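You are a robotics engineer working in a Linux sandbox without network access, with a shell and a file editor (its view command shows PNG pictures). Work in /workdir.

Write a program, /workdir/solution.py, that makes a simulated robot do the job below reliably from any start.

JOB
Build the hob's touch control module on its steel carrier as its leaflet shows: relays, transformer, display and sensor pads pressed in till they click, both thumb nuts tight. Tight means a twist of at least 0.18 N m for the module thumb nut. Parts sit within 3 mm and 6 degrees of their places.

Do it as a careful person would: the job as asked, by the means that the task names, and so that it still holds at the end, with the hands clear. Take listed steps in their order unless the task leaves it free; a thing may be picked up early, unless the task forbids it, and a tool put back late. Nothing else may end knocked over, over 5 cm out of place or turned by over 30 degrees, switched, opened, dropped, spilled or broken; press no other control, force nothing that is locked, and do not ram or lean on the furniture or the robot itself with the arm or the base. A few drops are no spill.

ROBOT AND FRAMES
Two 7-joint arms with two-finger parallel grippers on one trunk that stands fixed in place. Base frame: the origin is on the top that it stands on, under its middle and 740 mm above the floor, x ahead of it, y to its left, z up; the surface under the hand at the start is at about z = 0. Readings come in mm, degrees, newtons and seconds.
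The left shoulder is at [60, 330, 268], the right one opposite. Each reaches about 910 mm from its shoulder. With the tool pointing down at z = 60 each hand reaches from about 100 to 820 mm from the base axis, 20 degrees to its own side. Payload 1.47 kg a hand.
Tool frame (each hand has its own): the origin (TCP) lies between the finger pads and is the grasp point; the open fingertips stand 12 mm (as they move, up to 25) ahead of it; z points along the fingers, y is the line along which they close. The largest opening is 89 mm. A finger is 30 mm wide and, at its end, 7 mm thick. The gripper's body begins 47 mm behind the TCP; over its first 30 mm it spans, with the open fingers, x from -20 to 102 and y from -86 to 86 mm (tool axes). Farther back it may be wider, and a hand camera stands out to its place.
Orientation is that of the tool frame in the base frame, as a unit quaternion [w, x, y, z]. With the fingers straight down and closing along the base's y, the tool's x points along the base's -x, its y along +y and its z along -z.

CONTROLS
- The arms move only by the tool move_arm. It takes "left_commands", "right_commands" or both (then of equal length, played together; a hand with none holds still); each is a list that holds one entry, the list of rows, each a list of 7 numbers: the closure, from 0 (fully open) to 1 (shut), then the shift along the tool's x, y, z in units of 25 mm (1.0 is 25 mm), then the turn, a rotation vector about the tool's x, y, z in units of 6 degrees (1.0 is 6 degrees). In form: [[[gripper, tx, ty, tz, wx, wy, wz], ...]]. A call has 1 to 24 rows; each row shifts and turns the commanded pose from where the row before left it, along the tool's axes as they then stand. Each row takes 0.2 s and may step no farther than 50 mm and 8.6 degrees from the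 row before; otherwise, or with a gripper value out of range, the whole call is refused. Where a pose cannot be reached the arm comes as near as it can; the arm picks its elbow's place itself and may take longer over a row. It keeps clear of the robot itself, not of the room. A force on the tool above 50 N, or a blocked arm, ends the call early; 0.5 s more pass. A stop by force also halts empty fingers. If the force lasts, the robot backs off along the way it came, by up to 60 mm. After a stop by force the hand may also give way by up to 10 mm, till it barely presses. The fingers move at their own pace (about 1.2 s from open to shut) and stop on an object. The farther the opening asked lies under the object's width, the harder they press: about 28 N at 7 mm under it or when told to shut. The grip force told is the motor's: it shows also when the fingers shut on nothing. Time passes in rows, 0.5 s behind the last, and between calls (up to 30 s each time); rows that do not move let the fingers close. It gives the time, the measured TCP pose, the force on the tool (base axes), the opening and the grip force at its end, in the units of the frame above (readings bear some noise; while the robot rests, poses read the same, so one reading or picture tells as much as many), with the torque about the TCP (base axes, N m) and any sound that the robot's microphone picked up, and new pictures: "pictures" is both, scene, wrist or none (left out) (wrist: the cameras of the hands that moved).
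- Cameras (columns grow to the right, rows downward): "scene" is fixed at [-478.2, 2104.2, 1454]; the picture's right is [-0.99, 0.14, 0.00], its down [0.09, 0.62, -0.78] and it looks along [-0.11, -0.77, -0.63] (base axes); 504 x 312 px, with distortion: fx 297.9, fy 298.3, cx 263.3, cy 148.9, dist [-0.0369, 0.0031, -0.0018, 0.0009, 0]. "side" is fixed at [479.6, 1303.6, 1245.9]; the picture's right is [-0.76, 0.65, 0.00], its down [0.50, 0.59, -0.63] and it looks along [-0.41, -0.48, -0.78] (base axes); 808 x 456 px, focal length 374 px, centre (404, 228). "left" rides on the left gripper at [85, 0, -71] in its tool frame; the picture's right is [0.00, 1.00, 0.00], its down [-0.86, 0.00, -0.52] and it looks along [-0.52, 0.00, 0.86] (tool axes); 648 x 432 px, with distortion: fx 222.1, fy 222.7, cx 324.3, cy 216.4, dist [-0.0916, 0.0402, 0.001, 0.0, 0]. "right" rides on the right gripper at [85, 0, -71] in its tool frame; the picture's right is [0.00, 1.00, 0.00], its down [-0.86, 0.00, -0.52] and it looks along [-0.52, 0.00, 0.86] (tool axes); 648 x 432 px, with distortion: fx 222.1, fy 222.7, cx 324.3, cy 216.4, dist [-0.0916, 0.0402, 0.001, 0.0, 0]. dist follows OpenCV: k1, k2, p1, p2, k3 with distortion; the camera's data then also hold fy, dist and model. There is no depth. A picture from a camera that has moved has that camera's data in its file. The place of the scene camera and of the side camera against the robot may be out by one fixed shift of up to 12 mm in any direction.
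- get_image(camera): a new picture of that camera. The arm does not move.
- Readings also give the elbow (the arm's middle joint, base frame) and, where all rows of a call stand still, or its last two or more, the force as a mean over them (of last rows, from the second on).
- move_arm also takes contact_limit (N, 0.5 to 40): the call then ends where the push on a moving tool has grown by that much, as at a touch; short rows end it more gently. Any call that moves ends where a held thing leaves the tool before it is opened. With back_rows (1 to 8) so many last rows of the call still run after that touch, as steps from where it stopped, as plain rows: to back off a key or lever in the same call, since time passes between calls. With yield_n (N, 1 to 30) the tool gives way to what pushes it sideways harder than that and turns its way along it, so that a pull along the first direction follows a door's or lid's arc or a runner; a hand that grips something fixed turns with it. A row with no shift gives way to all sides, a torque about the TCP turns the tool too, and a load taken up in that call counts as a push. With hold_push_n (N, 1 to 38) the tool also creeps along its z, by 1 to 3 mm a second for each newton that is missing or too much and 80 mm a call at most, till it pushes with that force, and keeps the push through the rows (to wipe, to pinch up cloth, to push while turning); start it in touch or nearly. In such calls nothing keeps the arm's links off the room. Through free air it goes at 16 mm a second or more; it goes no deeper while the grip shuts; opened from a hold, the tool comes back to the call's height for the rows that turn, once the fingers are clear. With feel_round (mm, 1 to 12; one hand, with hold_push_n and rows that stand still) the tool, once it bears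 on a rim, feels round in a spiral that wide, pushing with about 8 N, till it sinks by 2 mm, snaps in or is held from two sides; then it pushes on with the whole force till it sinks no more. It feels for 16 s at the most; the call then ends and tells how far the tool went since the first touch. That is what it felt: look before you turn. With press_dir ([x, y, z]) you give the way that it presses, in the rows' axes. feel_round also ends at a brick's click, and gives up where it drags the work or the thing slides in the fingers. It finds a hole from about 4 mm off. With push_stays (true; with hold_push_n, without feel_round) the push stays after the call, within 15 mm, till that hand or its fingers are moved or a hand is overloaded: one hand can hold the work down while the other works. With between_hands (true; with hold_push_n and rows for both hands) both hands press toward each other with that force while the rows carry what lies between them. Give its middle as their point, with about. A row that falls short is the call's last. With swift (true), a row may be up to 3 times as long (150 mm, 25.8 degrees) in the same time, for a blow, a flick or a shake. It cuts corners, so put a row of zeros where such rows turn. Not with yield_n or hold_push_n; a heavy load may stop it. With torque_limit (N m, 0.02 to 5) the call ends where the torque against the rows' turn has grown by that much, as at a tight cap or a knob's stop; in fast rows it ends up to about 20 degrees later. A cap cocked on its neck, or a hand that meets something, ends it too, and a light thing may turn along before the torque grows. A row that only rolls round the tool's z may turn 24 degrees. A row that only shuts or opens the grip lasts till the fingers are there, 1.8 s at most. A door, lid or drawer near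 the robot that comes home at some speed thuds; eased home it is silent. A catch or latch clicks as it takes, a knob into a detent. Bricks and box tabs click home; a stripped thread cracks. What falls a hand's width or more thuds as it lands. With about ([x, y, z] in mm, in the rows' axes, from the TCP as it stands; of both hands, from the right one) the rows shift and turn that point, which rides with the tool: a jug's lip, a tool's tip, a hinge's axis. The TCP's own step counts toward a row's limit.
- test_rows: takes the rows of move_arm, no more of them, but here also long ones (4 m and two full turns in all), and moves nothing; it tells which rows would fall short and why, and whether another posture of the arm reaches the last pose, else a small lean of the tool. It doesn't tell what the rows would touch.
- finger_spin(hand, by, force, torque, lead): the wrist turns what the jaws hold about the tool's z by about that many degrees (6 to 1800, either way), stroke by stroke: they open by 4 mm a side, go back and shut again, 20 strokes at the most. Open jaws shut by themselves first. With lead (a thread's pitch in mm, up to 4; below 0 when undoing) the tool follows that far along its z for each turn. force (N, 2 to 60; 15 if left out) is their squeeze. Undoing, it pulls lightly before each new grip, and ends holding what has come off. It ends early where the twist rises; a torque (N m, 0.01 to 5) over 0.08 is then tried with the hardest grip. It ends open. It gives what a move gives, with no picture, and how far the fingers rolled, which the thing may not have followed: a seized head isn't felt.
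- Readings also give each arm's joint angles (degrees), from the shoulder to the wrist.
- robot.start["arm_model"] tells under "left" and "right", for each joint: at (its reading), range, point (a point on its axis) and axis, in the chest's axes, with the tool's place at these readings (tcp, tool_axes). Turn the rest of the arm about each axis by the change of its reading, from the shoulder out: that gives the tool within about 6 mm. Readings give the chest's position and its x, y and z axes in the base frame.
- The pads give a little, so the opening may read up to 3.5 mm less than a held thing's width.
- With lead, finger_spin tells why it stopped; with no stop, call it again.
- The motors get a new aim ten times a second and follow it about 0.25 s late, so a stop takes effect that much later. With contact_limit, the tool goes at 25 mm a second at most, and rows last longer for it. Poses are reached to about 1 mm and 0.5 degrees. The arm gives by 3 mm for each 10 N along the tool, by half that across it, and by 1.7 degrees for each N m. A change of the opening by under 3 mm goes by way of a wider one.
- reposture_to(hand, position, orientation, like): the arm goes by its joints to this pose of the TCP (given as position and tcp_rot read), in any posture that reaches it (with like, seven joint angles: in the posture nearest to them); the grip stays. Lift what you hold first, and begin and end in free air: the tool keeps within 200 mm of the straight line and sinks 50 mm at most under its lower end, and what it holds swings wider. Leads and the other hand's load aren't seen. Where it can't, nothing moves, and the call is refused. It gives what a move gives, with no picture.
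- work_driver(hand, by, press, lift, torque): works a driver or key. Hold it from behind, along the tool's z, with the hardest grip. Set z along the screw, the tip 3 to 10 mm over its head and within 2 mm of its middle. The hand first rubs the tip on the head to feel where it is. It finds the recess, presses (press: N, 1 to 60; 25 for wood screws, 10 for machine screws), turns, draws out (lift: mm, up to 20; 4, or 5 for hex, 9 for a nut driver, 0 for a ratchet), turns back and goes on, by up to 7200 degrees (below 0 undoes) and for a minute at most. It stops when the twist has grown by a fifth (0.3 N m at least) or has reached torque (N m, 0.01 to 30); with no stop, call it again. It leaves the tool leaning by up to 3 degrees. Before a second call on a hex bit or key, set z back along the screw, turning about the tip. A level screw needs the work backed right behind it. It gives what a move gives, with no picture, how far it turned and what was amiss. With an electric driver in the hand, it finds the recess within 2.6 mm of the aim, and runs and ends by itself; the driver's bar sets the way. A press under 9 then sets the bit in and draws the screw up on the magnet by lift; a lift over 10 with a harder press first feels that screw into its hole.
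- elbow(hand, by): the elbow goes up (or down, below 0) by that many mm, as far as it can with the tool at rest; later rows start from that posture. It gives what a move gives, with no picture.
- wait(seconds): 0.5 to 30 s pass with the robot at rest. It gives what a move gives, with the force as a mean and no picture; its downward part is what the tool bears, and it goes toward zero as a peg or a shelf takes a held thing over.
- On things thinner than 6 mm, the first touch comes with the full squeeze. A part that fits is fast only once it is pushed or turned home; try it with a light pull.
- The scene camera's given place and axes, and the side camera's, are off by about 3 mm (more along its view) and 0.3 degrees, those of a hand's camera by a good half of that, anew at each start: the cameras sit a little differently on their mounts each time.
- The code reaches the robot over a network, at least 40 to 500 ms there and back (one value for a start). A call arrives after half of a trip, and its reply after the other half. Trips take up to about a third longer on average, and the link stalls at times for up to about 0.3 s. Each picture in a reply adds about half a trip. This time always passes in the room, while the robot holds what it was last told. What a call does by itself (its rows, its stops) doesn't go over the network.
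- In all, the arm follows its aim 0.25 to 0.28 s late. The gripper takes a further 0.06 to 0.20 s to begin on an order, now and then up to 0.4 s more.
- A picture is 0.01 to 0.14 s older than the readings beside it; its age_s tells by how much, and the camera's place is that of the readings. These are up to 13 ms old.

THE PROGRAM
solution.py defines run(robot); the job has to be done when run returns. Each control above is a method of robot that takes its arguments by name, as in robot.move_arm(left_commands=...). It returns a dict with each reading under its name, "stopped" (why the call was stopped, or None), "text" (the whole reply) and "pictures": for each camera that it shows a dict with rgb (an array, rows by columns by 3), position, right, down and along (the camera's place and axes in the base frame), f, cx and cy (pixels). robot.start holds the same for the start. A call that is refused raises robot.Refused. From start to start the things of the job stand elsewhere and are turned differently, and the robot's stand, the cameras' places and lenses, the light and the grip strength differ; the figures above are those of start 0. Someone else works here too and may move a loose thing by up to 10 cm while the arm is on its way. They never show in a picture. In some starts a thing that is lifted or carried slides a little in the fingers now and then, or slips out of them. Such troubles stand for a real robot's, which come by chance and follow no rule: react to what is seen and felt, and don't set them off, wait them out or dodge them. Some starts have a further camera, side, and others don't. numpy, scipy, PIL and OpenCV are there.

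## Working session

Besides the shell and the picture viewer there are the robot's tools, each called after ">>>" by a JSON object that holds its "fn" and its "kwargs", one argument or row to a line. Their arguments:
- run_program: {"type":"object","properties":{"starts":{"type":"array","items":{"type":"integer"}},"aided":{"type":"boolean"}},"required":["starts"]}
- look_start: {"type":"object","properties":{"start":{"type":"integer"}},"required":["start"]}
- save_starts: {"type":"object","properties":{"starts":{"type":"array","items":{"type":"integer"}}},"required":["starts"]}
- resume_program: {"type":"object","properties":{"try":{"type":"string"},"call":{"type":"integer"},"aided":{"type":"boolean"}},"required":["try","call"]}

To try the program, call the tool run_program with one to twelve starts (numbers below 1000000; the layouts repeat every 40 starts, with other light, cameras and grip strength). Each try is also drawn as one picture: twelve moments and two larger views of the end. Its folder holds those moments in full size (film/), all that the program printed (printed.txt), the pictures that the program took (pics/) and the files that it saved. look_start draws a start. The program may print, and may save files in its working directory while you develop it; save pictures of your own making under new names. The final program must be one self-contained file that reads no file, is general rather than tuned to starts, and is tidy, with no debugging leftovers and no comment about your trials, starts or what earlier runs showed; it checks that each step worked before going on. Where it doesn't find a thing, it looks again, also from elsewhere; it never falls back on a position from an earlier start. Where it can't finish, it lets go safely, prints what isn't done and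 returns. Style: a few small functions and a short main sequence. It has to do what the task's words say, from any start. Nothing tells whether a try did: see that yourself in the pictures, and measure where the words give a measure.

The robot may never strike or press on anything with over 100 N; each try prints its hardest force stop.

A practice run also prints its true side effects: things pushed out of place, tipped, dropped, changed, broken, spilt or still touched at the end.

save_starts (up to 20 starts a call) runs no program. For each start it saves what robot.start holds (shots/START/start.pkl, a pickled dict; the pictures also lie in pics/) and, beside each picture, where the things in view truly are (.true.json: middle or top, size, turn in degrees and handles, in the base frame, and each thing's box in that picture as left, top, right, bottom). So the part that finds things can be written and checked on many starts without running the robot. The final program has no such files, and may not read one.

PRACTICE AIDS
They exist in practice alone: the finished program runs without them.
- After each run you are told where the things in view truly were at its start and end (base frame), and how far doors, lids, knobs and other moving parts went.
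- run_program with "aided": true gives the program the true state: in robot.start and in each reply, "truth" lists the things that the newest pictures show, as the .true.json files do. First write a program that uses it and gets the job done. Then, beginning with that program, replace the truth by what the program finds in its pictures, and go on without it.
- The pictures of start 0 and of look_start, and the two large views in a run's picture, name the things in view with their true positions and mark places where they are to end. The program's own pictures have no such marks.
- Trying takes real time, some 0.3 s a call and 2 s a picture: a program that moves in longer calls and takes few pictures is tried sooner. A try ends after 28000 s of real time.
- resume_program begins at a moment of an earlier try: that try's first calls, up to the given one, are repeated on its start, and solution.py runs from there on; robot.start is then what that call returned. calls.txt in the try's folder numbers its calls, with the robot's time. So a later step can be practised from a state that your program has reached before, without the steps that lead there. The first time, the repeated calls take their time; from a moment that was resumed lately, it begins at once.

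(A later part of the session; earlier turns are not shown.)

```bash
cd /workdir; cat src/a_geometry.py src/b_hand.py src/c_arm.py
```

```text
"""Builds the hob's touch control module on its steel carrier, in the order of the leaflet.

Lengths are in mm and angles in degrees. A pose is a 4 x 4 matrix, in the base frame unless said otherwise.
"""
from collections import Counter
from contextlib import suppress
from dataclasses import dataclass
from functools import cached_property, lru_cache
from itertools import cycle, islice, product

import cv2
import numpy as np
from numpy.linalg import inv, norm
from scipy.optimize import least_squares
from scipy.spatial.transform import Rotation


class Trouble(Exception):
    """A step did not work out."""


class Lost(Exception):
    """There is no use in trying a step again."""


# ---------------------------------------------------------------- geometry

def pose(at=(0, 0, 0), turn=np.eye(3)):
    result = np.eye(4)
    result[:3, :3], result[:3, 3] = turn, at
    return result


def spin(vector):
    return Rotation.from_rotvec(vector, degrees=True).as_matrix()


def spin_vector(turn):
    return Rotation.from_matrix(turn).as_rotvec(degrees=True)


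def flat(x, y, z, yaw=0):
    return pose((x, y, z), spin((0, 0, yaw)))


def raised(frame, by):
    return flat(0, 0, by) @ frame


def apply(frame, points):
    return np.asarray(points, float) @ frame[:3, :3].T + frame[:3, 3]


def yaw_of(frame):
    return np.degrees(np.arctan2(frame[1, 0], frame[0, 0]))


def tilt_of(frame):
    return np.degrees(np.arccos(np.clip(frame[2, 2], -1, 1)))


def pointing_down(yaw, lean=0):
    """Tool axes. At yaw 0 the camera is on the robot's side; a lean above 0 raises the camera's side."""
    return spin((0, 0, yaw)) @ spin((0, lean + 180, 0))


def box(size, at=(0, 0, 0)):
    """Corners of a box that stands on the given point."""
    return np.array([[x, y, z] for x in (-.5, .5) for y in (-.5, .5) for z in (0, 1)]) * size + at


def drum(width, height, at=(0, 0, 0)):
    """Corners of an upright cylinder that stands on the given point."""
    angles = np.radians(np.arange(0, 360, 15))
    levels = (0, height) if height else (0,)
    return np.array([[np.cos(a) * width / 2, np.sin(a) * width / 2, z] for a in angles for z in levels]) + at


def skin(solid, step):
    """Points all over the box that bounds a solid."""
    low, high = solid.min(0), solid.max(0)
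    grid = np.stack(np.meshgrid(*[np.linspace(a, b, int((b - a) / step) + 2) for a, b in zip(low, high)]), -1)
    grid = grid.reshape(-1, 3)
    return grid[((grid == low) | (grid == high)).any(1)]


# ---------------------------------------------------------------- the hand and the table

WIDEST = 89
CAMERA = pose((85, 0, -71), spin((0, -31.13, 0)) @ spin((0, 0, 90)))


def fingertip(gap):
    """How far the fingertips stand ahead of the TCP."""
    return np.sqrt(55 ** 2 - ((gap - 16) / 2) ** 2) - 29.7


def finger_solids(gap):
    end = fingertip(gap)
    pieces = ((31, 7, 18, 18), (32, 13, 30, 47), (36, 40, 37, 75))
    return [box((40, 120 + gap * .6, 35), (0, 0, -82))] + [
        box((wide, thick, long), (0, side * (gap + thick) / 2, end - back))
        for wide, thick, long, back in pieces for side in (-1, 1)]


@lru_cache
def hand_points(gap, step):
    body = [box((40, 30, 40), (88, 0, -104)), box((76, 104, 95), (0, 0, -155)), box((24, 36, 38), (-44, 0, -121)),
            box((80, 80, 130), (0, 0, -285))]
    return np.vstack([skin(solid, step) for solid in finger_solids(gap)] + [skin(solid, 2 * step) for solid in body])


class Relief:
    """The height of whatever stands on the table, on a grid."""
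    CORNER, CELL, SHAPE = np.array([-200, -900]), 1.5, (640, 1200)

    def __init__(self, things, margin):
        self.heights = np.zeros(self.SHAPE, np.float32)
        solids = [apply(thing.pose, solid) for thing in things for solid in thing.solids]
        for solid in sorted(solids, key=lambda corners: corners[:, 2].max()):
            rim = cv2.convexHull(np.round(self.cells(solid)).astype(np.int32))
            cv2.fillConvexPoly(self.heights, rim[..., ::-1].copy(), float(solid[:, 2].max()))
        size = 2 * round(margin / self.CELL) + 1
        self.heights = cv2.dilate(self.heights, cv2.getStructuringElement(cv2.MORPH_ELLIPSE, (size, size)))

    def cells(self, points):
        return (points[..., :2] - self.CORNER) / self.CELL

    def under(self, points):
        cells = np.clip(np.round(self.cells(points)).astype(int), 0, np.array(self.SHAPE) - 1)
        return self.heights[cells[..., 0], cells[..., 1]]

    def clearance(self, points):
        return (points[..., 2] - self.under(points)).min(-1)


@dataclass
class Room:
    """The wall on the right and the foot of the leaflet, which leans back; also the trunk's pole with its bracket."""
    wall: float
    front: float

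    def clearance(self, points):
        x, y, z = np.moveaxis(points, -1, 0)
        leaflet = (self.front + 0.51 * np.minimum(z, 380) - x) * 0.89
        bracket = norm(np.maximum([x - 75, np.abs(y) - 28, z - 108], 0), axis=0)
        return np.min([y - self.wall, leaflet, bracket, np.hypot(x + 45, y) - 28], 0)


class Chain:
    """An arm's kinematics, for many postures at once."""

    def __init__(self, start, name):
        model, chest = start["arm_model"][name], np.array(start["chest position"])
        self.rest, self.limits = np.array(model["at"]), np.array(model["range"])
        self.axes = np.array(model["axis"]) / norm(model["axis"], axis=1, keepdims=True)
        self.points = np.array(model["point"]) + chest
        self.tool = pose(np.array(model["tcp"]) + chest, np.array(model["tool_axes"]).T)
        self.base = self.points[0] * (1, 1, 0)

    def forward(self, postures):
        """The tool's place and axes, and a point on each joint's axis with that axis."""
        cross = np.cross(np.eye(3), self.axes[:, None])
        angles = np.radians(postures - self.rest)[..., None, None]
        turns = np.eye(3) + np.sin(angles) * cross + (1 - np.cos(angles)) * (cross @ cross)
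        turn, shift, points, axes = np.tile(np.eye(3), (len(postures), 1, 1)), 0, [], []
        for joint in range(7):
            points.append(turn @ self.points[joint] + shift)
            axes.append(turn @ self.axes[joint])
            turn = turn @ turns[:, joint]
            shift = points[-1] - turn @ self.points[joint]
        return turn @ self.tool[:3, 3] + shift, turn @ self.tool[:3, :3], np.stack(points, 1), np.stack(axes, 1)

    def guesses(self, tool):
        wrist = apply(tool, (0, 0, -247)) - self.base
        bearing = np.degrees(np.arctan2(wrist[1], wrist[0])) * np.sign(self.axes[0, 2])
        return np.array([[bearing - swivel, shoulder, swivel, 130, roll, pitch, 0]
                         for swivel in range(-90, 91, 30) for shoulder in (-30, 25)
                         for roll, pitch in ((0, 60), (0, -50), (90, 60), (-90, 60))], float)

    def inverse(self, tool, postures):
        """Those postures that reach the pose, each found from one of the given ones, and which these were."""
        for _ in range(20):
            place, turn, points, axes = self.forward(postures)
            twist = np.radians(spin_vector(tool[:3, :3] @ turn.transpose(0, 2, 1)))
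            error = np.hstack([(tool[:3, 3] - place) / 300, twist])
            if np.abs(error).max() < 2e-3:
                break
            effect = np.concatenate([np.cross(axes, place[:, None] - points) / 300, axes], 2)
            weights = np.linalg.solve(effect.transpose(0, 2, 1) @ effect + 1e-3 * np.eye(6), error[..., None])
            step = np.degrees(effect @ weights)[..., 0]
            postures = postures + step / np.maximum(1, np.abs(step).max(1, keepdims=True) / 40)
        return postures, np.abs(error).max(1) < 4e-3

    def slack(self, postures):
        return np.minimum(postures - self.limits[:, 0], self.limits[:, 1] - postures).min(1)

    def balls(self, postures, gap):
        """Middles and radii of balls that cover the arm, three to a rod, from the column out to the knuckles."""
        place, turn, points, axes = self.forward(postures)
        shoulder, top, elbow, wrist, flange = (points[:, joint] for joint in (1, 2, 3, 5, 6))
        x, y, z = turn.transpose(2, 0, 1)
        up, plate, across = (top - shoulder) * .43, axes[:, 1] * 85, y * (20 + gap / 4)
        forearm = wrist - axes[:, 4] * 190 * np.sign(((wrist - elbow) * axes[:, 4]).sum(1, keepdims=True))
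        rods = ((shoulder * (1, 1, .15), shoulder * (1, 1, .75), 48), (shoulder, shoulder + plate, 52),
                (shoulder + plate, shoulder + plate + up, 46), (shoulder + up, top, 52),
                (elbow + axes[:, 3] * 20, elbow - axes[:, 3] * 65, 50), (elbow - axes[:, 3] * 65, forearm - axes[:, 3] * 65, 50),
                (forearm, wrist - axes[:, 5] * 45, 52), (wrist + axes[:, 5] * 20, flange - z * 97, 44),
                (flange - z * 50, place - z * 105, 50), (place - z * 85 + x * 88, place - z * 105 + x * 40, 22),
                (place - z * 70 + across, place - z * 70 - across, 42))
        middles = [a + share * (b - a) for a, b, _ in rods for share in (0, .5, 1)]
        return np.stack(middles, 1), np.repeat([radius for *_, radius in rods], 3)


# ---------------------------------------------------------------- moving an arm

TRAVEL_HEIGHT = 92
RESTS = {"left": (-80, 30, 0, 40, 0, 80, 0), "right": (80, -5, -70, 50, 0, 90, 0)}


def above(tool, gap, load=()):
    """The pose raised till the hand and its load are at the height of travel."""
    lowest = apply(tool, [*hand_points(round(gap), 100), *load])[:, 2].min()
    return raised(tool, max(0, TRAVEL_HEIGHT + 6 - lowest))


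class Arm:
    def __init__(self, cell, name):
        self.cell, self.name = cell, name
        self.chain = Chain(cell.robot.start, name)
        self.rest, self.aim, self.grip = np.array(RESTS[name], float), self.pose, 0.0
        self.held, self.source, self.clicked = None, None, False
        self.mount, self.offsets = np.zeros(6), []

    def read(self, key):
        return np.array(self.cell.reply[f"{self.name}_{key}"], float)

    @property
    def pose(self):
        return pose(self.read("position"), Rotation.from_quat(np.roll(self.read("tcp_rot"), -1)).as_matrix())

    @property
    def joints(self):
        return self.read("joint angles")

    @property
    def gap(self):
        return float(self.read("finger_gap"))

    @property
    def load(self):
        """The corners of what the hand holds, in the tool's frame."""
        return apply(self.held.pose, self.held.kind.corners) if self.held else np.zeros((0, 3))

    @property
    def extent(self):
        return np.vstack([self.load, (0, 0, fingertip(self.gap))])

    @property
    def parked(self):
        return np.abs(self.joints - self.rest).max() < 10

    @property
    def other(self):
        return next(arm for arm in self.cell.arms if arm is not self)

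    def clearance(self, postures, other_posture):
        """How far the arm stays from the room and from the robot itself."""
        middles, radii = self.chain.balls(postures, self.gap)
        others = np.broadcast_to(self.other.chain.balls(other_posture[None], WIDEST)[0], middles.shape)

        def apart(mine, theirs, among):
            gaps = norm(middles[:, mine, None] - among[:, None, theirs], axis=-1) - radii[mine, None] - radii[theirs]
            return gaps.min((1, 2))

        room = np.minimum((self.cell.room.clearance(middles) - radii)[:, 6:].min(1) - 8,
                          (middles[..., 2] - radii)[:, 12:22].min(1) - 80)
        return room, np.minimum(apart(np.s_[12:], np.s_[:], others), apart(np.s_[20:], np.s_[:12], middles))

    def plan(self, *tools):
        """Postures for the first pose from which the others can be reached too, with their costs, the best first."""
        postures, good = self.chain.inverse(tools[0], np.vstack([self.chain.guesses(tools[0]), self.joints]))
        first = postures = (postures[good] + 180) % 360 - 180
        strain = np.zeros(len(first))
        for tool in tools:
            if len(first) == 0:
                return []
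            postures, reached = self.chain.inverse(tool, postures)
            (room, body), slack = self.clearance(postures, self.other.rest), self.chain.slack(postures)
            elbow = self.chain.forward(postures)[2][:, 3, 2]
            strain = np.maximum(strain, np.maximum(0, 40 - room) / 10 + np.maximum(0, 35 - body) / 8
                                + np.maximum(0, 25 - slack) / 5 + np.maximum(0, 32 - np.abs(postures[:, 5])) / 10
                                + (600 - elbow) / 100 + np.abs(postures[:, 4]) / 100 + np.abs(postures[:, 2]) / 200)
            good = reached & (room > 0) & (body > 0) & (slack > 4)
            first, postures, strain = first[good], postures[good], strain[good]
        return sorted(zip(strain + np.abs(first - self.joints).sum(1) / 500, first), key=lambda plan: plan[0])

    def cost(self, *tools):
        return min((cost for cost, _ in self.plan(*tools)), default=np.inf)

    def margins(self, postures):
        """By how much the arm, the hand and its load keep clear of everything, each with its margin taken off."""
        place, turn = self.chain.forward(postures)[:2]
        hand = place[:, None] + np.vstack([hand_points(round(self.gap), 100), self.load]) @ turn.transpose(0, 2, 1)
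        room, body = self.clearance(postures, self.other.joints)
        return np.stack([room - 10, body - 15, self.cell.room.clearance(hand).min(1) - 20,
                         hand[..., 2].min(1) - TRAVEL_HEIGHT], 1)

    def ways(self, end):
        """Series of postures that lead to the given one through free air, the direct one first."""
        start, chance = self.joints, np.random.default_rng(0)
        least = np.minimum(self.margins(np.array([start, end])).min(0) - 2, 0)
        for spread in np.linspace(0, 40, 300):
            between = start + (end - start) * chance.uniform(.2, .8) + chance.normal(size=7) * spread
            way = [start, between, end] if spread else [start, end]
            postures = np.vstack([np.linspace(a, b, 25) for a, b in zip(way, way[1:])])
            if self.chain.slack(between[None])[0] > 3 and all(
                    (self.margins(some) >= least).all() for some in (postures[4::8], postures)):
                yield way

    def legs(self, start, end):
        """Cuts a move of the joints into legs on which the tool keeps near the straight line."""
        places = self.chain.forward(np.linspace(start, end, 15))[0]
        bulge = norm(places - np.linspace(places[0], places[-1], 15), axis=1).max()
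        if bulge < 130 and places[:, 2].min() > min(places[0, 2], places[-1, 2]) - 30:
            return [end]
        return self.legs(start, (start + end) / 2) + self.legs((start + end) / 2, end)

    def reposture(self, posture):
        place, turn = (values[0] for values in self.chain.forward(posture[None])[:2])
        self.cell.reply = self.cell.robot.reposture_to(
            hand=self.name, position=place.tolist(), like=posture.tolist(),
            orientation=np.roll(Rotation.from_matrix(turn).as_quat(), 1).tolist())
        self.aim = self.pose if self.cell.reply["stopped"] else pose(place, turn)
        if self.cell.reply["stopped"]:
            raise Trouble(f"the {self.name} arm was stopped on its way")

    def swing(self, posture):
        """Goes to a posture by the joints. Tells whether there was a way."""
        for attempt in range(2):
            way = next(islice(self.ways(posture), attempt, None), None)
            try:
                for start, end in zip(way or (), (way or ())[1:]):
                    for leg in self.legs(start, end):
                        self.reposture(leg)
                return way is not None
            except self.cell.robot.Refused:
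                continue
        return False

    def park(self):
        if not self.parked and not self.swing(self.rest):
            raise Trouble(f"the {self.name} arm found no way to its rest")

    def travel(self, tool, *then):
        """Goes to a pose in free air, in a posture that suits the poses that are to follow. Tells whether it could."""
        self.other.park()
        tried = []
        for _, posture in self.plan(tool, *then):
            if len(tried) < 4 and all(np.abs(posture - other).max() > 20 for other in tried):
                if self.swing(posture):
                    return True
                tried.append(posture)
        return False

    def approach(self, tool):
        """Goes to free air above a pose. Tells whether it could, and the pose is in reach from there."""
        return self.travel(above(tool, self.gap, self.load), tool) and "every row is in reach" in self.cell.robot.test_rows(
            **self.commands(self.rows(tool, 30)))["text"]

    def commands(self, rows):
        return {f"{self.name}_commands": [[[self.grip, *map(float, row)] for row in rows]]}

    def rows(self, tool, step):
        """Rows that lead straight to a pose."""
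        shift, twist = tool[:3, 3] - self.aim[:3, 3], spin_vector(self.aim[:3, :3].T @ tool[:3, :3])
        count = min(int(max(norm(shift) / step, norm(twist) / 8)) + 1, 23)
        return [np.r_[(self.aim[:3, :3] @ spin(twist * row / count)).T @ shift / 25, twist / 6] / count
                for row in range(count)] + [np.zeros(6)]

    def play(self, rows, **options):
        reply = self.cell.reply = self.cell.robot.move_arm(**self.commands(rows), **options)
        self.clicked |= "heard: snap" in reply["text"]
        if reply["stopped"] or "hold_push_n" in options:
            self.aim = self.pose
        return reply

    def move(self, tool, step=30, **options):
        """Goes straight to a pose. Tells whether it got there without a stop."""
        rows, self.aim = self.rows(tool, step), tool
        return not self.play(rows, **options)["stopped"]

    def lower(self, by, limit):
        """Goes straight down till it touches something. Tells whether it went all the way."""
        return self.move(raised(self.aim, -by), 4, contact_limit=limit)

    def settle(self, tool):
        """Goes to a pose nearby, and makes up for what the arm then lacks."""
        for _ in range(4):
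            if np.abs(apply(tool, self.extent) - apply(self.pose, self.extent))[:, :2].max() < .35:
                return
            if not self.move(tool @ inv(self.pose) @ self.aim, 6, contact_limit=8):
                raise Trouble(f"the {self.name} hand met something")

    def jaws(self, gap):
        self.grip = float(np.clip(1 - gap / WIDEST, 0, 1))
        self.play([np.zeros(6)])

    def press(self, force, **options):
        self.play(np.zeros((4, 6)), hold_push_n=force, **options)

    def lift(self):
        """Goes straight up, till the hand and its load are above everything on the table."""
        tool = above(self.aim, self.gap, self.load)
        return tool[2, 3] < self.aim[2, 3] + 2 or self.move(tool)

    def view(self):
        """The picture that came with the last reply."""
        picture = self.cell.reply["pictures"][self.name]
        given = pose(picture["position"], np.stack([picture[axis] for axis in ("right", "down", "along")], 1))
        given[:3, :3] = Rotation.from_matrix(given[:3, :3]).as_matrix()
        self.offsets.append((given @ inv(CAMERA) - self.pose)[:3, 3])
        return View(picture, pose(-np.mean(self.offsets, 0)) @ given @ inv(CAMERA), self.gap, self.mount)

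    def look(self):
        self.play([np.zeros(6)], pictures="wrist")
        return self.view()
```

```bash
cd /workdir; cat src/d_view.py src/e_kinds.py
```

```text
# ---------------------------------------------------------------- pictures and outlines

WOOD = (-.42, .03, -.7)


@lru_cache
def mounted_camera(*mount):
    return CAMERA @ pose(mount[:3], spin(mount[3:]))


def opened(mask, size):
    kernel = np.ones((size, size), np.uint8)
    return cv2.dilate(cv2.erode(mask.astype(np.uint8), kernel), kernel, anchor=((size - 1) // 2,) * 2) > 0


def is_wood(blue, green, light):
    return (-.4 < blue) & (blue < .17) & (np.abs(green) < .12)


def is_mat(blue, green, light):
    return (.62 < blue) & (blue < .92) & (np.abs(green) < .06)


def is_blue(blue, green, light):
    return (blue > .92) | (blue > .5) & (green < -.07)


def is_yellow(blue, green, light):
    return (blue < -.4) & (green > .15)


def is_grey(blue, green, light):
    return (blue < .7) & (green < .15)


def is_black(blue, green, light):
    return (np.abs(blue - .4) < .2) & (np.abs(green) < .12) & (light < -.4)


def is_brown(blue, green, light):
    return (blue < -.25) & (0.02 < green) & (green < .2)


def is_green(blue, green, light):
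    return (blue > .35) & (green > .2)


def is_not_blue(blue, green, light):
    return blue < .8


def hidden(eye, frame, solids, points, grow):
    """Which points lie behind the boxes that bound the given solids."""
    eye = apply(inv(frame), eye)
    sight = apply(inv(frame), points) - eye + 1e-9
    behind = np.zeros(len(points), bool)
    for solid in solids:
        low, high = (solid.min(0) - grow - eye) / sight, (solid.max(0) + grow - eye) / sight
        enter, leave = np.minimum(low, high).max(1), np.maximum(low, high).min(1)
        behind |= (enter < leave) & (enter < .998) & (leave > 0)
    return behind


class View:
    """A picture from a hand's camera. The mount, a correction of the camera's place, is shared with the arm."""

    def __init__(self, picture, tool, gap, mount):
        self.image, self.tool, self.gap, self.mount = picture["rgb"].astype(np.float32), tool, gap, mount
        self.matrix = np.array([[picture["f"], 0, picture["cx"] - .5], [0, picture["fy"], picture["cy"] - .5], [0, 0, 1]])
        self.distortion = np.array(picture["dist"], float)

    @cached_property
    def tones(self):
        """How much bluer, greener and lighter than the table's wood each pixel is, as logarithms."""
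        colours = np.log(cv2.GaussianBlur(self.image, (0, 0), .6) + 4)
        white = np.median(colours[405:, 260:390], (0, 1))
        red, green, blue = np.moveaxis(colours - white, -1, 0)
        tones = np.stack([blue - red, green - (red + blue) / 2, (red + green + blue) / 3], -1)
        wood = tones[(np.abs(tones - WOOD) < (.22, .08, 1.2)).all(-1)]
        return tones - np.median(np.vstack([wood, [WOOD] * 500]), 0).astype(np.float32)

    @cached_property
    def foreground(self):
        """What is neither wood nor mat."""
        return opened(~opened(self.where(is_wood), 3) & ~opened(self.where(is_mat), 3), 4)

    @cached_property
    def black(self):
        """What is far darker than its surroundings."""
        light = np.clip(128 + 40 * self.tones[..., 2], 0, 255).astype(np.uint8)
        return opened(light < cv2.medianBlur(light, 101) - 36.0, 5)

    @cached_property
    def ground(self):
        """Where each pixel's ray meets the table's plane."""
        rays = self.rays(np.stack(np.meshgrid(np.arange(1.5, 648, 4), np.arange(1.5, 432, 4)), -1)).reshape(108, 162, 3)
        return cv2.resize(self.eye + rays * self.eye[2] / np.maximum(-rays[..., 2:], 1e-3), (648, 432))

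    @cached_property
    def clear(self):
        """Which pixels the gripper leaves free."""
        frame = np.zeros(self.image.shape[:2], bool)
        frame[2:372, 2:-2] = True
        return frame & ~self.covered(self.tool, [skin(solid, 12) for solid in finger_solids(self.gap)], 0)

    def where(self, test):
        return test(*np.moveaxis(self.tones, -1, 0))

    def covered(self, frame, solids, grow):
        """The pixels on which the solids show."""
        mask = np.zeros(self.image.shape[:2], np.uint8)
        for solid in solids:
            cv2.fillConvexPoly(mask, cv2.convexHull(np.round(self.project(apply(frame, solid))).astype(np.int32)), 1)
        return cv2.dilate(mask, np.ones((2 * grow + 1,) * 2)) > 0

    def pick(self, image, points):
        """The image's values where the points show; zero outside it."""
        pixels = self.project(points).astype(np.float32)
        return cv2.remap(image.astype(np.float32), pixels[..., 0], pixels[..., 1], cv2.INTER_LINEAR)

    @property
    def camera(self):
        return self.tool @ mounted_camera(*self.mount)

    @property
    def eye(self):
        return self.camera[:3, 3]

    def project(self, points):
        seen = apply(inv(self.camera), points)
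        xy = seen[..., :2] / np.maximum(seen[..., 2:], 1)
        r2 = np.minimum((xy ** 2).sum(-1, keepdims=True), 9)
        k1, k2, p1, p2, k3 = self.distortion
        xy = xy * (1 + r2 * (k1 + r2 * (k2 + r2 * k3)) + 2 * (xy @ [p2, p1])[..., None]) + r2 * [p2, p1]
        return xy * np.diag(self.matrix)[:2] + self.matrix[:2, 2]

    def rays(self, pixels):
        pixels = np.array(pixels, float).reshape(-1, 1, 2)
        xy = cv2.undistortPointsIter(pixels, self.matrix, self.distortion, None, None, (3, 40, 1e-6))[:, 0]
        return np.c_[xy, np.ones(len(xy))] @ self.camera[:3, :3].T

    def sample(self, pixels, image=None):
        pixels = pixels.astype(np.float32)
        return cv2.remap(self.image if image is None else image, pixels[..., 0], pixels[..., 1],
                         cv2.INTER_CUBIC, borderMode=cv2.BORDER_REPLICATE)

    def shows(self, points):
        pixels = self.project(points)
        inside = (pixels > 4).all(1) & (pixels < (643, 372)).all(1)
        return inside & ~hidden(self.eye, self.tool, finger_solids(self.gap), points, 1.5)

    def outline(self, frame, solids, blockers=()):
        """Points along the visible outlines of the solids, in their frame, and the normals there in the picture."""
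        rims = [solid[cv2.convexHull(self.project(apply(frame, solid)).astype(np.float32), returnPoints=False)[:, 0]]
                for solid in solids]
        starts, ways = np.vstack(rims), np.vstack([np.roll(rim, -1, 0) - rim for rim in rims])
        along = self.project(apply(frame, starts + ways)) - self.project(apply(frame, starts))
        lengths = norm(along, axis=1)
        counts = np.clip(lengths / 3, lengths > .8, 25).astype(int)
        sides = np.repeat(np.arange(len(counts)), counts)
        shares = (np.arange(len(sides)) - (np.cumsum(counts) - counts)[sides] + .5) / counts[sides]
        points = starts[sides] + shares[:, None] * ways[sides]
        places, owners = apply(frame, points), np.repeat(np.arange(len(rims)), [len(rim) for rim in rims])[sides]
        seen = self.shows(places)
        for index, solid in enumerate(solids):
            if np.ptp(solid, axis=0).all():
                seen &= ~hidden(self.eye, frame, [solid], places, -.1) | (owners == index)
        for thing in blockers:
            seen &= ~hidden(self.eye, thing.pose, thing.solids, places, .5)
        return points[seen], (along[sides, ::-1] * (1, -1) / lengths[sides, None])[seen]

    def edges(self, pixels, normals, reach):
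        """The nearest strong edge across each pixel, and whether there is one."""
        steps = np.arange(-reach - 1, reach + 1.01, .25)
        colours = self.sample(pixels[:, None] + steps[:, None] * normals[:, None])
        slopes, steps = norm(colours[:, 4:] - colours[:, :-4], axis=2), steps[3:-3]
        peaks = (slopes[:, 1:-1] >= slopes[:, :-2]) & (slopes[:, 1:-1] > slopes[:, 2:])
        best = np.argmax(peaks * slopes[:, 1:-1] * np.exp(-.5 * (steps / reach) ** 2), 1)
        before, top, after = (slopes[np.arange(len(best)), best + k] for k in range(3))
        finer = np.clip((before - after) / np.minimum(2 * (before - 2 * top + after), -1e-6), -1, 1)
        return pixels + (steps[best] + finer / 4)[:, None] * normals, peaks.any(1) & (top > 5)


def fit(views, frame, solids, slack, reaches=(4, 2.5, 1.5, 1.5), axes=np.eye(3), blockers=(), calibrate=False):
    """Moves the solids' outlines onto the edges in the views. Gives the pose and the share of outline that fits.

    The slack says how far the pose may be off along and about the axes. With calibrate, the mount is fitted too.
    """
    mount, values = views[0].mount.copy(), np.zeros(12 if calibrate else 6)

    def moved(values):
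        if calibrate:
            views[0].mount[:] = mount + values[6:] * (2, 2, 3, .25, .25, .25)
        change = values[:6] * slack
        return pose(frame[:3, 3] + axes @ change[:3], spin(axes @ change[3:]) @ frame[:3, :3])

    def misses(values):
        now = moved(values)
        return np.concatenate([((view.project(apply(now, points)) - edges) * normals).sum(1)
                               for view, points, edges, normals in matches])

    for reach in reaches:
        now, matches, total = moved(values), [], 0
        for view in views:
            points, normals = view.outline(now, solids, blockers)
            if len(points):
                edges, found = view.edges(view.project(apply(now, points)), normals, reach)
                matches.append((view, points[found], edges[found], normals[found]))
                total += len(points)
        if total < 12:
            return moved(0 * values), 0.0
        errors, step = misses(values), 0 * values
        slopes = np.stack([(misses(values + .01 * unit) - errors) / .01 for unit in np.eye(len(values))])
        for _ in range(8):
            weighted = slopes / (1 + ((errors + step @ slopes) / (.2 * reach + .1)) ** 2)
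            step = -np.linalg.solve(weighted @ slopes.T + np.eye(len(values)), weighted @ errors + values)
        values = values + step
    return moved(values), np.exp(-.5 * (misses(values) / .5) ** 2).sum() / total
# ---------------------------------------------------------------- the things of the job

@dataclass(eq=False)
class Kind:
    """A kind of thing. Its frame lies in the middle of its underside.

    solids, lines: its convex pieces, and flat outlines that show on them
    colour:        the test that its pixels pass
    twins:         the turns that leave its shape as it is
    mark:          (face, reader) for what tells the twins apart; the reader gives 1 or more where it is plain
    widths:        its width between the fingers, for each yaw of the tool at which it can be held
    waist:         the heights between which the fingers may hold it
    turns:         the yaws with which it fits its seat
    """
    name: str
    solids: list
    lines: tuple = ()
    colour: callable = is_not_blue
    twins: tuple = ((0, 0, 0),)
    mark: tuple = ()
    widths: dict = None
    waist: tuple = ()
    turns: tuple = (0,)

    @cached_property
    def corners(self):
        return np.vstack(self.solids)

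    @cached_property
    def middle(self):
        return (self.corners.min(0) + self.corners.max(0)) / 2

    @cached_property
    def outlines(self):
        return [*self.solids, *self.lines]


@dataclass(eq=False)
class Thing:
    kind: Kind
    pose: np.ndarray

    @property
    def solids(self):
        return self.kind.solids

    @property
    def middle(self):
        return apply(self.pose, self.kind.middle)

    def turned(self, vector):
        middle = self.kind.middle
        return Thing(self.kind, self.pose @ pose(middle, spin(vector)) @ pose(-middle))


def faces(solid):
    return [solid[solid[:, axis] == bound[axis]] for axis in range(3) for bound in (solid.min(0), solid.max(0))]


def rings(widths, heights, xs=(0,)):
    return [drum(width, 0, (x, 0, height)) for width in widths for height in heights for x in xs]


def read_label(tones):
    """The relay's rating is printed in white, above its middle."""
    above, on, below = (tones([(x, -10.7, z) for x in range(-5, 6)])[:, 0].mean() for z in (17.5, 14, 10))
    return ((above + below) / 2 - on) / .15


def read_hole(tones):
    """The pad has a hole in its underside."""
    return (tones(drum(9, 0))[:, 2].min() - tones(drum(1.2, 0))[:, 2].mean()) / .15


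def read_digits(tones):
    return -tones([(x, y, 14) for x in range(-15, 16, 2) for y in (-3, 0, 3)])[:, 1].mean() / .1


def read_coil(tones):
    return (tones([(0, -9, 20.4), (0, 9, 20.4)])[:, 1].mean() - tones([(-10, 0, 24), (10, 0, 24)])[:, 1].mean()) / .3


def read_terminal(tones):
    return -tones([(x, -40, 24) for x in range(-100, -39, 3)])[:, 0].mean() / .3


def read_pegs(tones):
    return (.7 - tones([(-90, 80, 20), (-30, 80, 20)])[:, 0].max()) / .2


UP, HALF_TURN, BOX_TURNS = (0, 0, 1), ((0, 0, 0), (0, 0, 180)), ((0, 0, 0), (0, 0, 180), (180, 0, 0), (0, 180, 0))
STUDS, RELAY_PLACES, PAD_PLACES = (-104, 104), (-75, -45, -15, 15), (-70, -35, 70)
ALL_ROUND = range(0, 360, 30)

RELAY = Kind("relay", [box((15.4, 21.4, 20))], faces(box((15.4, 21.4, 20))), is_blue, BOX_TURNS, ((0, -1, 0), read_label),
             {0: 22, 180: 22, 90: 16, 270: 16}, (0, 20), (0, 180))
TRANSFORMER = Kind("transformer", [box((31.5, 27.5, 6)), box((31.5, 10.3, 18), (0, 0, 6)), box((18, 25.2, 12), (0, 0, 8.4))],
                   [box((31.5, 10.3, 0), (0, 0, 24))], mark=(UP, read_coil),
                   widths={0: 26, 180: 26, 90: 32, 270: 32}, waist=(8, 20), turns=(0, 180))
SPACER = Kind("spacer", [drum(15, 30)], rings((6.6, 15), (0, 30)), is_grey, BOX_TURNS[::2], (),
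              dict.fromkeys(ALL_ROUND, 15), (0, 30), ALL_ROUND)
NUT = Kind("thumb nut", [drum(26.3, 9, (0, 0, 5)), drum(12.5, 5)], rings([6.4], (0, 14)) + rings([26.3], (5, 14)), is_yellow,
           widths=dict.fromkeys(ALL_ROUND, 26), waist=(5, 14), turns=ALL_ROUND)
DISPLAY = Kind("display", [box((40, 18, 14))], [box((37, 15, 0), (0, 0, 14)), *faces(box((40, 18, 14)))[:4]], is_grey,
               BOX_TURNS[::2], (UP, read_digits), {0: 18, 180: 18, 90: 40, 270: 40}, (4, 14), (0, 180))
PAD = Kind("sensor pad", [drum(15.6, 15)], rings([15.6], (0, 15)), is_grey, BOX_TURNS[::2], ((0, 0, -1), read_hole),
           dict.fromkeys(ALL_ROUND, 16), (0, 15), ALL_ROUND)

CARRIER = Kind("carrier", [box((249.5, 67.3, 3), (0, 0, 12)), box((269, 89.5, 12)), box((69.5, 12, 12), (-70, -38, 12)),
                           *(drum(5.8, 59, (x, 0, 15)) for x in STUDS)], (), is_black, HALF_TURN, (UP, read_terminal))
POWER_BOARD = Kind("power board", [box((240, 56, 3)), box((36.6, 32.6, 4), (60, 0, 3)),
                                   *(box((20.6, 26.6, 4), (x, 0, 3)) for x in RELAY_PLACES)],
                   rings([15], [3], STUDS), is_brown, HALF_TURN, (), {0: 56, 180: 56}, (-9, 3))
TOUCH_BOARD = Kind("touch board", [box((240, 56, 3)), box((44.6, 22.6, 4), (18, 0, 3)),
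                                   *(drum(3, 7, (x, 0, 3)) for x in PAD_PLACES)],
                   rings([15], [3], STUDS) + rings([21], [3], PAD_PLACES), is_green, HALF_TURN, (), {0: 56, 180: 56}, (-9, 3))
MAT = Kind("mat", [box((238, 218, 1), (0, 0, 8)), box((250, 230, 8)), *(drum(5, 12, (x, 80, 9)) for x in (-90, -30))],
           (), is_mat, HALF_TURN, (UP, read_pegs))
RACK = Kind("rack", [box((290, 245, 12)), *(box((16, 200, 12), (x, 0, 12)) for x in (-60, 60))])
COLUMN = Kind("column", [drum(128, 14), drum(92, 90)])
POLE = Kind("pole", [drum(102, 60), box((135, 56, 48), (8, 0, 60))])
MAT_TOP, RACK_TOP = 9, 24
BOARDS, CLICKING = (POWER_BOARD, TOUCH_BOARD), (RELAY, TRANSFORMER, DISPLAY, PAD)
```

```bash
cd /workdir; cat src/f_find.py src/g_cell.py
```

```text
# ---------------------------------------------------------------- finding things in pictures

def chart(low, high, z, cell):
    """A level grid of points."""
    x, y = np.meshgrid(np.arange(low[0], high[0], cell), np.arange(low[1], high[1], cell), indexing="ij")
    return np.stack([x, y, np.full(x.shape, float(z))], -1)


def patches(mask):
    """The connected patches of a mask, the largest first."""
    labels = cv2.connectedComponents(mask.astype(np.uint8))[1]
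    return [labels == label for label in np.argsort(-np.bincount(labels.ravel())[1:]) + 1]


def votes(views, masks, usable, points):
    """For each point, how many views show it within their mask, and how many show it at all."""
    return (sum(view.pick(mask & free, points) > .5 for view, mask, free in zip(views, masks, usable)),
            sum(view.pick(free, points) > .5 for view, free in zip(views, usable)))


def measure_room(views):
    points = chart((0, -900), (700, 400), 0, 3)
    wood = opened(votes(views, [view.where(is_wood) for view in views], [view.clear for view in views], points)[0], 5)
    return Room(np.percentile(np.where(wood, points[..., 1], 0).min(1)[wood.any(1)], 25),
                np.percentile(np.where(wood, points[..., 0], 0).max(0)[wood.any(0)], 60))


def facing(thing, eye):
    """How squarely the thing's marked face looks at the eye."""
    return thing.pose[:3, :3] @ thing.kind.mark[0] @ (eye - thing.middle) / norm(eye - thing.middle)


def marked(views, thing):
    """How plainly the mark shows where it would be on the thing, from 0 to 1; None where no view can tell."""
    views = [view for view in views if thing.kind.mark and facing(thing, view.eye) > .45
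             and view.shows(apply(thing.pose, [thing.kind.middle]))[0]]
    if not views:
        return None
    view = max(views, key=lambda view: facing(thing, view.eye) ** 2 / norm(view.eye - thing.middle))
    return np.clip(thing.kind.mark[1](lambda points: view.pick(view.tones, apply(thing.pose, [points]))[0]), 0, 1)


def belief(views, thing):
    reading = marked(views, thing)
    return .4 if reading is None else reading


def find_plate(views, kind, level, low, high):
    """A big flat thing that stands on that level, by the colour of its first solid; None if there is none."""
    (length, width, _), top = np.ptp(kind.solids[0], axis=0), kind.solids[0][:, 2].max()
    points, pattern = chart(low, high, level + top, 3), chart((-180, -180), (181, 181), 0, 3)
    coloured, seen = votes(views, [view.where(kind.colour) for view in views], [view.clear for view in views], points)
    share, options = (coloured / np.maximum(seen, 1)).astype(np.float32), []
    for yaw in range(0, 180, 3):
        outside = (np.abs(apply(flat(0, 0, 0, -yaw), pattern)[..., :2]) - (length / 2, width / 2)).max(-1)
        inner, border = outside < 0, (outside > 0) & (outside < 12)
        match = cv2.filter2D(share, -1, inner / inner.sum() - .5 * border / border.sum(), borderType=cv2.BORDER_CONSTANT)
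        options.append((match.max(), flat(*points.reshape(-1, 3)[match.argmax(), :2], level, yaw)))
    fits = []
    for match, frame in sorted(options, key=lambda option: -option[0])[:5]:
        near = sorted(views, key=lambda view: norm(view.eye - frame[:3, 3]) / (view.shows(frame[None, :3, 3])[0] + .1))[:4]
        for twin in kind.twins * int(match > .2):
            place, share = fit(near, Thing(kind, frame).turned(twin).pose, kind.outlines, (4, 4, 0, 0, 0, 2), (6, 4, 2.5, 1.5))
            fits += [(share + belief(near, Thing(kind, place)) / 4, Thing(kind, place))] * int(share > .15)
    return max(fits, key=lambda result: result[0], default=(0, None))[1]


def tangents(view, mask, usable, middle):
    """Planes from the camera that touch the mask's patch at that point, as rows of outward normal and offset."""
    sight, pixel = (middle - view.eye) / norm(middle - view.eye), view.project(middle)
    ways = drum(2, 0) @ Rotation.align_vectors(sight, UP)[0].as_matrix().T
    window = usable & view.covered(pose(middle), [34 * ways], 1)
    rims = cv2.findContours((mask & window).astype(np.uint8), cv2.RETR_EXTERNAL, cv2.CHAIN_APPROX_NONE)[0]
    rims = [rim[:, 0] for rim in rims if cv2.pointPolygonTest(rim, pixel.tolist(), True) > -4]
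    if not rims:
        return np.zeros((0, 4))
    rim = np.vstack(rims)
    rays = view.rays(rim)
    slopes = rays @ ways.T / (rays @ sight)[:, None]
    normals = ways - slopes.max(0)[:, None] * sight
    normals /= norm(normals, axis=1, keepdims=True)
    columns, rows = rim[slopes.argmax(0)].T
    return np.c_[normals, normals @ view.eye][cv2.erode(window.astype(np.uint8), np.ones((5, 5)))[rows, columns] > 0]


def between_planes(kind, planes):
    """Guesses at how the part may lie so that it touches the planes: (mean miss, thing, whether it lies flat)."""
    normals, offsets, corners = planes[:, :3], planes[:, 3], kind.corners - kind.middle

    def room(turns):
        return offsets - (normals @ turns @ corners.T).max(-1)

    def misses(values):
        return np.r_[room(spin(values[3:]) @ turn) - normals @ values[:3], values[3:] / 10]

    def guess(place, turn, lies_flat):
        miss = np.sqrt(np.log1p((room(turn) - normals @ place) ** 2).mean())
        return miss, Thing(kind, pose(place, turn) @ pose(-kind.middle)), lies_flat

    for lying in ((0, 0), (45, 0), (90, 0), (135, 0), (180, 0), (0, 90)):
        turns = spin(np.outer(np.arange(144) * 5, UP)) @ spin((*lying, 0))
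        heights = np.repeat((0, MAT_TOP), 72) - (corners @ turns[0, 2]).min()
        left = room(turns) - np.outer(heights, normals[:, 2])
        places = left @ np.linalg.pinv(normals[:, :2]).T
        best = np.abs(left - places @ normals[:, :2].T).sum(1).argmin()
        place, turn = np.r_[places[best], heights[best]], turns[best]
        if sum(lying) % 90 == 0:
            yield guess(place, turn, True)
        values = least_squares(misses, np.r_[place, 0, 0, 0], loss="cauchy", x_scale=(1, 1, 1, 4, 4, 4), max_nfev=20).x
        yield guess(values[:3], spin(values[3:]) @ turn, False)


def identify(views, usable, cells):
    """Guesses at what stands on these points, and how; the best first."""
    middle, guesses = cells.mean(0), []
    near = sorted(zip(views, usable), key=lambda pair: norm(pair[0].eye - middle))
    near = [(view, free) for view, free in near if view.pick(free, cells[None]).mean() > .7][:5]
    blue, yellow = (np.mean([view.pick(view.where(test), cells[None]) for view, _ in near] or 0)
                    for test in (is_blue, is_yellow))
    for kind in [RELAY] if blue > .3 else [NUT] if yellow > .8 else [NUT, TRANSFORMER] if yellow > .1 else [PAD, SPACER, DISPLAY]:
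        planes = [tangents(view, view.foreground & view.where(kind.colour) | view.black & (kind in (TRANSFORMER, DISPLAY)),
                           free, middle) for view, free in near]
        if sum(len(some) > 8 for some in planes) >= 2:
            guesses += between_planes(kind, np.vstack(planes))
    return sorted(guesses, key=lambda guess: guess[0])


def find_parts(views, room, low, high, others, share):
    """For each small thing within the bounds, a list of guesses. It must show in that share of the views."""
    points, found = chart(low, high, MAT_TOP + 2.5, 1.5), []
    usable = [view.clear & (room.clearance(view.ground) > 3) & (view.ground[..., 0] > -55) for view in views]

    def explain(thing):
        for view, free in zip(views, usable):
            free &= ~view.covered(thing.pose, thing.solids, 2)

    def unexplained():
        taken, seen = votes(views, [view.foreground for view in views], usable, points)
        return [points[patch] for patch in patches(opened((taken >= 2) & (taken >= share * seen), 3))]

    for thing in others:
        explain(thing)
    for _ in range(2):
        for cells in unexplained():
            guesses = identify(views, usable, cells) if 30 < len(cells) < 1500 else []
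            if guesses and guesses[0][0] < 1.4:
                found.append(guesses)
                explain(guesses[0][1])
    return found + [[(0, Thing(Kind("something", [np.vstack([cells * (1, 1, 0), cells + (0, 0, 14)])]), pose()), False)]
                    for cells in unexplained() if len(cells) > 20]


def sharpen(views, guesses, neighbours):
    """Fits the guesses to the edges. Gives the best one, its share of fitting outline, and its lead over other ways of lying."""
    options = []
    for miss, thing, lies_flat in guesses:
        if miss < guesses[0][0] + .7:
            kind, slack = thing.kind, (1.5, 1.5, 0, 0, 0, 5) if lies_flat else (1.5, 1.5, 1.5, 6, 6, 6)
            thing = max((thing.turned(twin) for twin in kind.twins), key=lambda twin: belief(views, twin))
            frame, share = fit(views, thing.pose @ pose(kind.middle), [solid - kind.middle for solid in kind.outlines],
                               slack, (4, 3, 2, 1.5, 1.5), blockers=neighbours)
            thing = max((Thing(kind, frame @ pose(-kind.middle)).turned(twin) for twin in kind.twins),
                        key=lambda twin: belief(views, twin))
            options.append((share + .08 * lies_flat + .12 * belief(views, thing), share, thing))
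    score, share, best = max(options, key=lambda option: option[0])
    rivals = [other for other, _, thing in options
              if thing.kind is not best.kind or abs(abs(thing.pose[2, 2]) - abs(best.pose[2, 2])) > .2]
    return best, share, score - max(rivals, default=0)


# ---------------------------------------------------------------- looking around

def viewpoint(point, yaw, lean, height, slant):
    """The tool's pose at that height from which the camera sees the point at that angle from the vertical."""
    turn = pointing_down(yaw, lean)
    eye = turn @ CAMERA[:3, 3]
    back = (height + eye[2] - point[2]) * np.tan(np.radians(slant))
    return pose((*(point - spin((0, 0, yaw)) @ (back, 0, 0) - eye)[:2], height), turn)


def angle_between(a, b):
    return np.degrees(np.arccos(np.clip(a @ b / norm(a) / norm(b), -1, 1)))


class Cell:
    """The robot and what it knows of its table."""

    def __init__(self, robot):
        self.robot, self.reply = robot, robot.start
        self.arms = [Arm(self, name) for name in ("left", "right")]
        self.room = measure_room([arm.view() for arm in self.arms])
        self.fixtures = [Thing(POLE, pose()), *(Thing(COLUMN, pose(arm.chain.base)) for arm in self.arms)]
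        self.origin, self.fitted, self.plates, self.parts = pose(), [(CARRIER, pose())], {}, []
        self.leans = cycle((20, 30, 12))

    @property
    def module(self):
        return [Thing(kind, self.origin @ seat) for kind, seat in self.fitted]

    @property
    def deck(self):
        """The kind and the seat of the module's uppermost plate."""
        return [(kind, seat) for kind, seat in self.fitted if kind in (CARRIER, *BOARDS)][-1]

    @property
    def furniture(self):
        """The big things that loose parts are not expected on."""
        return [*self.fixtures, *self.module, *(plate for plate in self.plates.values() if plate.kind is not MAT)]

    def relief(self, margin, without=None):
        things = *self.fixtures, *self.module, *self.plates.values(), *self.parts
        return Relief([thing for thing in things if thing is not without], margin)

    def neighbours(self, part):
        return [other for other in self.parts if other is not part and norm(other.middle - part.middle) < 80]

    def forget(self, thing):
        self.parts = [part for part in self.parts if part is not thing]
        self.plates.pop(thing.kind, None)

    def align(self, views, held=(), **options):
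        """Corrects the module's place from its uppermost plate. Tells whether that was where it was expected."""
        kind, seat = self.deck
        upper = [thing for thing in self.module if thing.pose[2, 3] > seat[2, 3]]
        frame, share = fit(views, self.origin @ seat, kind.outlines, (3, 3, 0, 0, 0, 1.5), (7, 4, 2.5, 1.5, 1.5),
                           blockers=[*upper, *held], **options)
        if share > .35:
            self.origin = frame @ inv(seat)
        return share > .35

    def viewpoints(self, point, yaws, styles, arms=None):
        """Feasible ways to look at a point, as (cost, arm, tool). A style is lean, height and slant."""
        relief, hand, options = self.relief(14), hand_points(WIDEST, 15), []
        for (rank, style), yaw in product(enumerate(styles), yaws):
            tool = viewpoint(point, yaw, *style)
            rise = max(0, 20 - relief.clearance(apply(tool, hand)))
            tool = viewpoint(point, yaw, style[0], style[1] + rise, style[2])
            eye = apply(tool, CAMERA[:3, 3])
            if (rise < 70 and self.room.clearance(apply(tool, hand)).min() > 15
                    and not any(hidden(eye, thing.pose, thing.solids[1:], [point], -6) for thing in self.fixtures)):
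                options += [(arm.cost(tool) + rank + rise / 40, arm, tool) for arm in arms or self.arms]
        return [option for option in options if option[0] < np.inf]

    def look_from(self, options, count, views=(), point=None):
        """Adds views from the cheapest of the options; with a point, from all round it."""
        def drawback(option):
            cost, arm, tool = option
            way = None if point is None else (apply(tool, CAMERA[:3, 3]) - point)[:2]
            crowding = 0 if point is None else sum(
                max(angle - 130, 115 - angle) / 22 for angle in (angle_between(way, (view.eye - point)[:2]) for view in views))
            return cost + crowding + 1.5 * arm.parked

        views, options, count = list(views), list(options), count + len(views)
        while options and len(views) < count:
            _, arm, tool = options.pop(np.argmin([drawback(option) for option in options]))
            if arm.gap < WIDEST - 5:
                arm.jaws(WIDEST)
            if arm.travel(above(tool, WIDEST), tool):
                if arm.move(tool):
                    views.append(arm.look())
                arm.lift()
        return views

    def look_round(self, point, styles=((-10, 140, 35), (10, 160, 20)), arms=None, views=()):
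        return self.look_from(self.viewpoints(point, ALL_ROUND, styles, arms), 3, views, point)

    def overlook(self):
        """Views of the whole table from above, each time from elsewhere."""
        views, style = [], (next(self.leans), 215, 10)
        for row, y in enumerate(np.linspace(430, self.room.wall + 170, int((260 - self.room.wall) / 220) + 2)):
            for x in (self.room.front - 140, 160 if abs(y) < 190 else 230)[::(-1) ** row]:
                options = self.viewpoints(np.array((x, y, 0)), range(0, 360, 45), [style], [self.arms[int(y < -20)]])
                views = self.look_from(options, 1, views)
        return views

    def survey(self):
        """Finds everything on the table."""
        low, high, (deck, seat) = (-50, self.room.wall), (self.room.front, 700), self.deck
        views = self.overlook()

        def plate(kind, level):
            if found := find_plate(views, kind, level, low, high):
                return found
            raise Trouble(f"the {kind.name} is not to be seen")

        self.origin = plate(deck, seat[2, 3]).pose @ inv(seat)
        for arm in self.arms[::-1]:
            if not arm.mount.any() and not self.align(self.look_round(self.module[0].middle, arms=[arm]), calibrate=True):
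                arm.mount[:] = 0
                raise Trouble("the carrier is not where it was seen")
        self.plates |= {board: plate(board, RACK_TOP) for board in BOARDS if board not in dict(self.fitted)}
        if mat := find_plate(views, MAT, 0, low, high):
            self.plates[MAT] = mat
        if RACK not in self.plates:
            first, second = (self.plates[board].pose for board in BOARDS)
            self.plates[RACK] = Thing(RACK, flat(*(first + second)[:2, 3] / 2, 0, yaw_of(first)))
        self.parts = [guesses[0][1] for guesses in find_parts(views, self.room, low, (high[0], 480), self.furniture, .75)]

    def examine(self, point):
        """Looks closely at what is there and at its neighbours. Gives the part nearest to the point, if any."""
        point, views = np.r_[point[:2], 12], []
        for _ in range(2):
            views = self.look_round(point, [(-10, 62, 35), (0, 110, 20)], views=views)
            found = find_parts(views, self.room, point - 70, point + 70, self.furniture, .8)
            found.sort(key=lambda guesses: norm(guesses[0][1].middle - point))
            near = [guesses[0][1] for guesses in found if norm(guesses[0][1].middle - point) < 55]
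            self.parts = near + [part for part in self.parts if norm(part.middle - point) > 45
                                 and all(norm(part.middle - other.middle) > 15 for other in near)]
            if not near or norm(near[0].middle - point) > 25 or not near[0].kind.widths:
                return None
            self.parts[0], share, lead = sharpen(views, found[0], near[1:])
            if share > .55 and lead > .08:
                break
        self.parts[0] = self.which_way_up(self.parts[0], views)
        return self.parts[0]

    def which_way_up(self, part, views):
        """The twin of the part that bears its mark. Takes further views of faces that may hold it."""
        twins = [part.turned(twin) for twin in part.kind.twins]
        for twin in twins * bool(part.kind.mark):
            face = twin.pose[:3, :3] @ twin.kind.mark[0]
            if max(marked(views, other) or 0 for other in twins) < 1 and abs(face[2]) < .6 and all(
                    facing(twin, view.eye) < .7 for view in views):
                yaws = np.degrees(np.arctan2(-face[1], -face[0])) + np.array([0, -20, 20])
                views += self.look_from(self.viewpoints(twin.middle, yaws, [(-20, 55, 55), (-10, 62, 42)]), 1)
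        return max(twins, key=lambda twin: belief(views, twin) + .08 * twin.pose[2, 2])

    def find_part(self, kind):
        """A loose part of that kind, seen from close by. Where none was made out, it looks at other things too."""
        for doubt in (0, 0, 1, 2):
            places = [(int(part.kind is not kind) + int(part.kind.colour not in (kind.colour, is_not_blue)),
                       tilt_of(part.pose) % 180 > 5, part.middle) for part in self.parts]
            for unlikeness, _, place in sorted(places, key=lambda place: place[:2]):
                part = self.examine(place) if unlikeness <= doubt else None
                if part and part.kind is kind:
                    return part
                if not part and not unlikeness and not doubt:
                    break
            self.survey()
        raise Lost(f"no {kind.name} is to be found")

    def find_board(self, kind):
        board = self.plates[kind]
        board.pose, share = fit(self.look_round(board.middle), board.pose, kind.outlines, (3, 3, 0, 0, 0, 1.5), (7, 4, 2.5, 1.5, 1.5))
        if share < .35:
            raise Trouble(f"the {kind.name} is not where it was seen")
        return board
```

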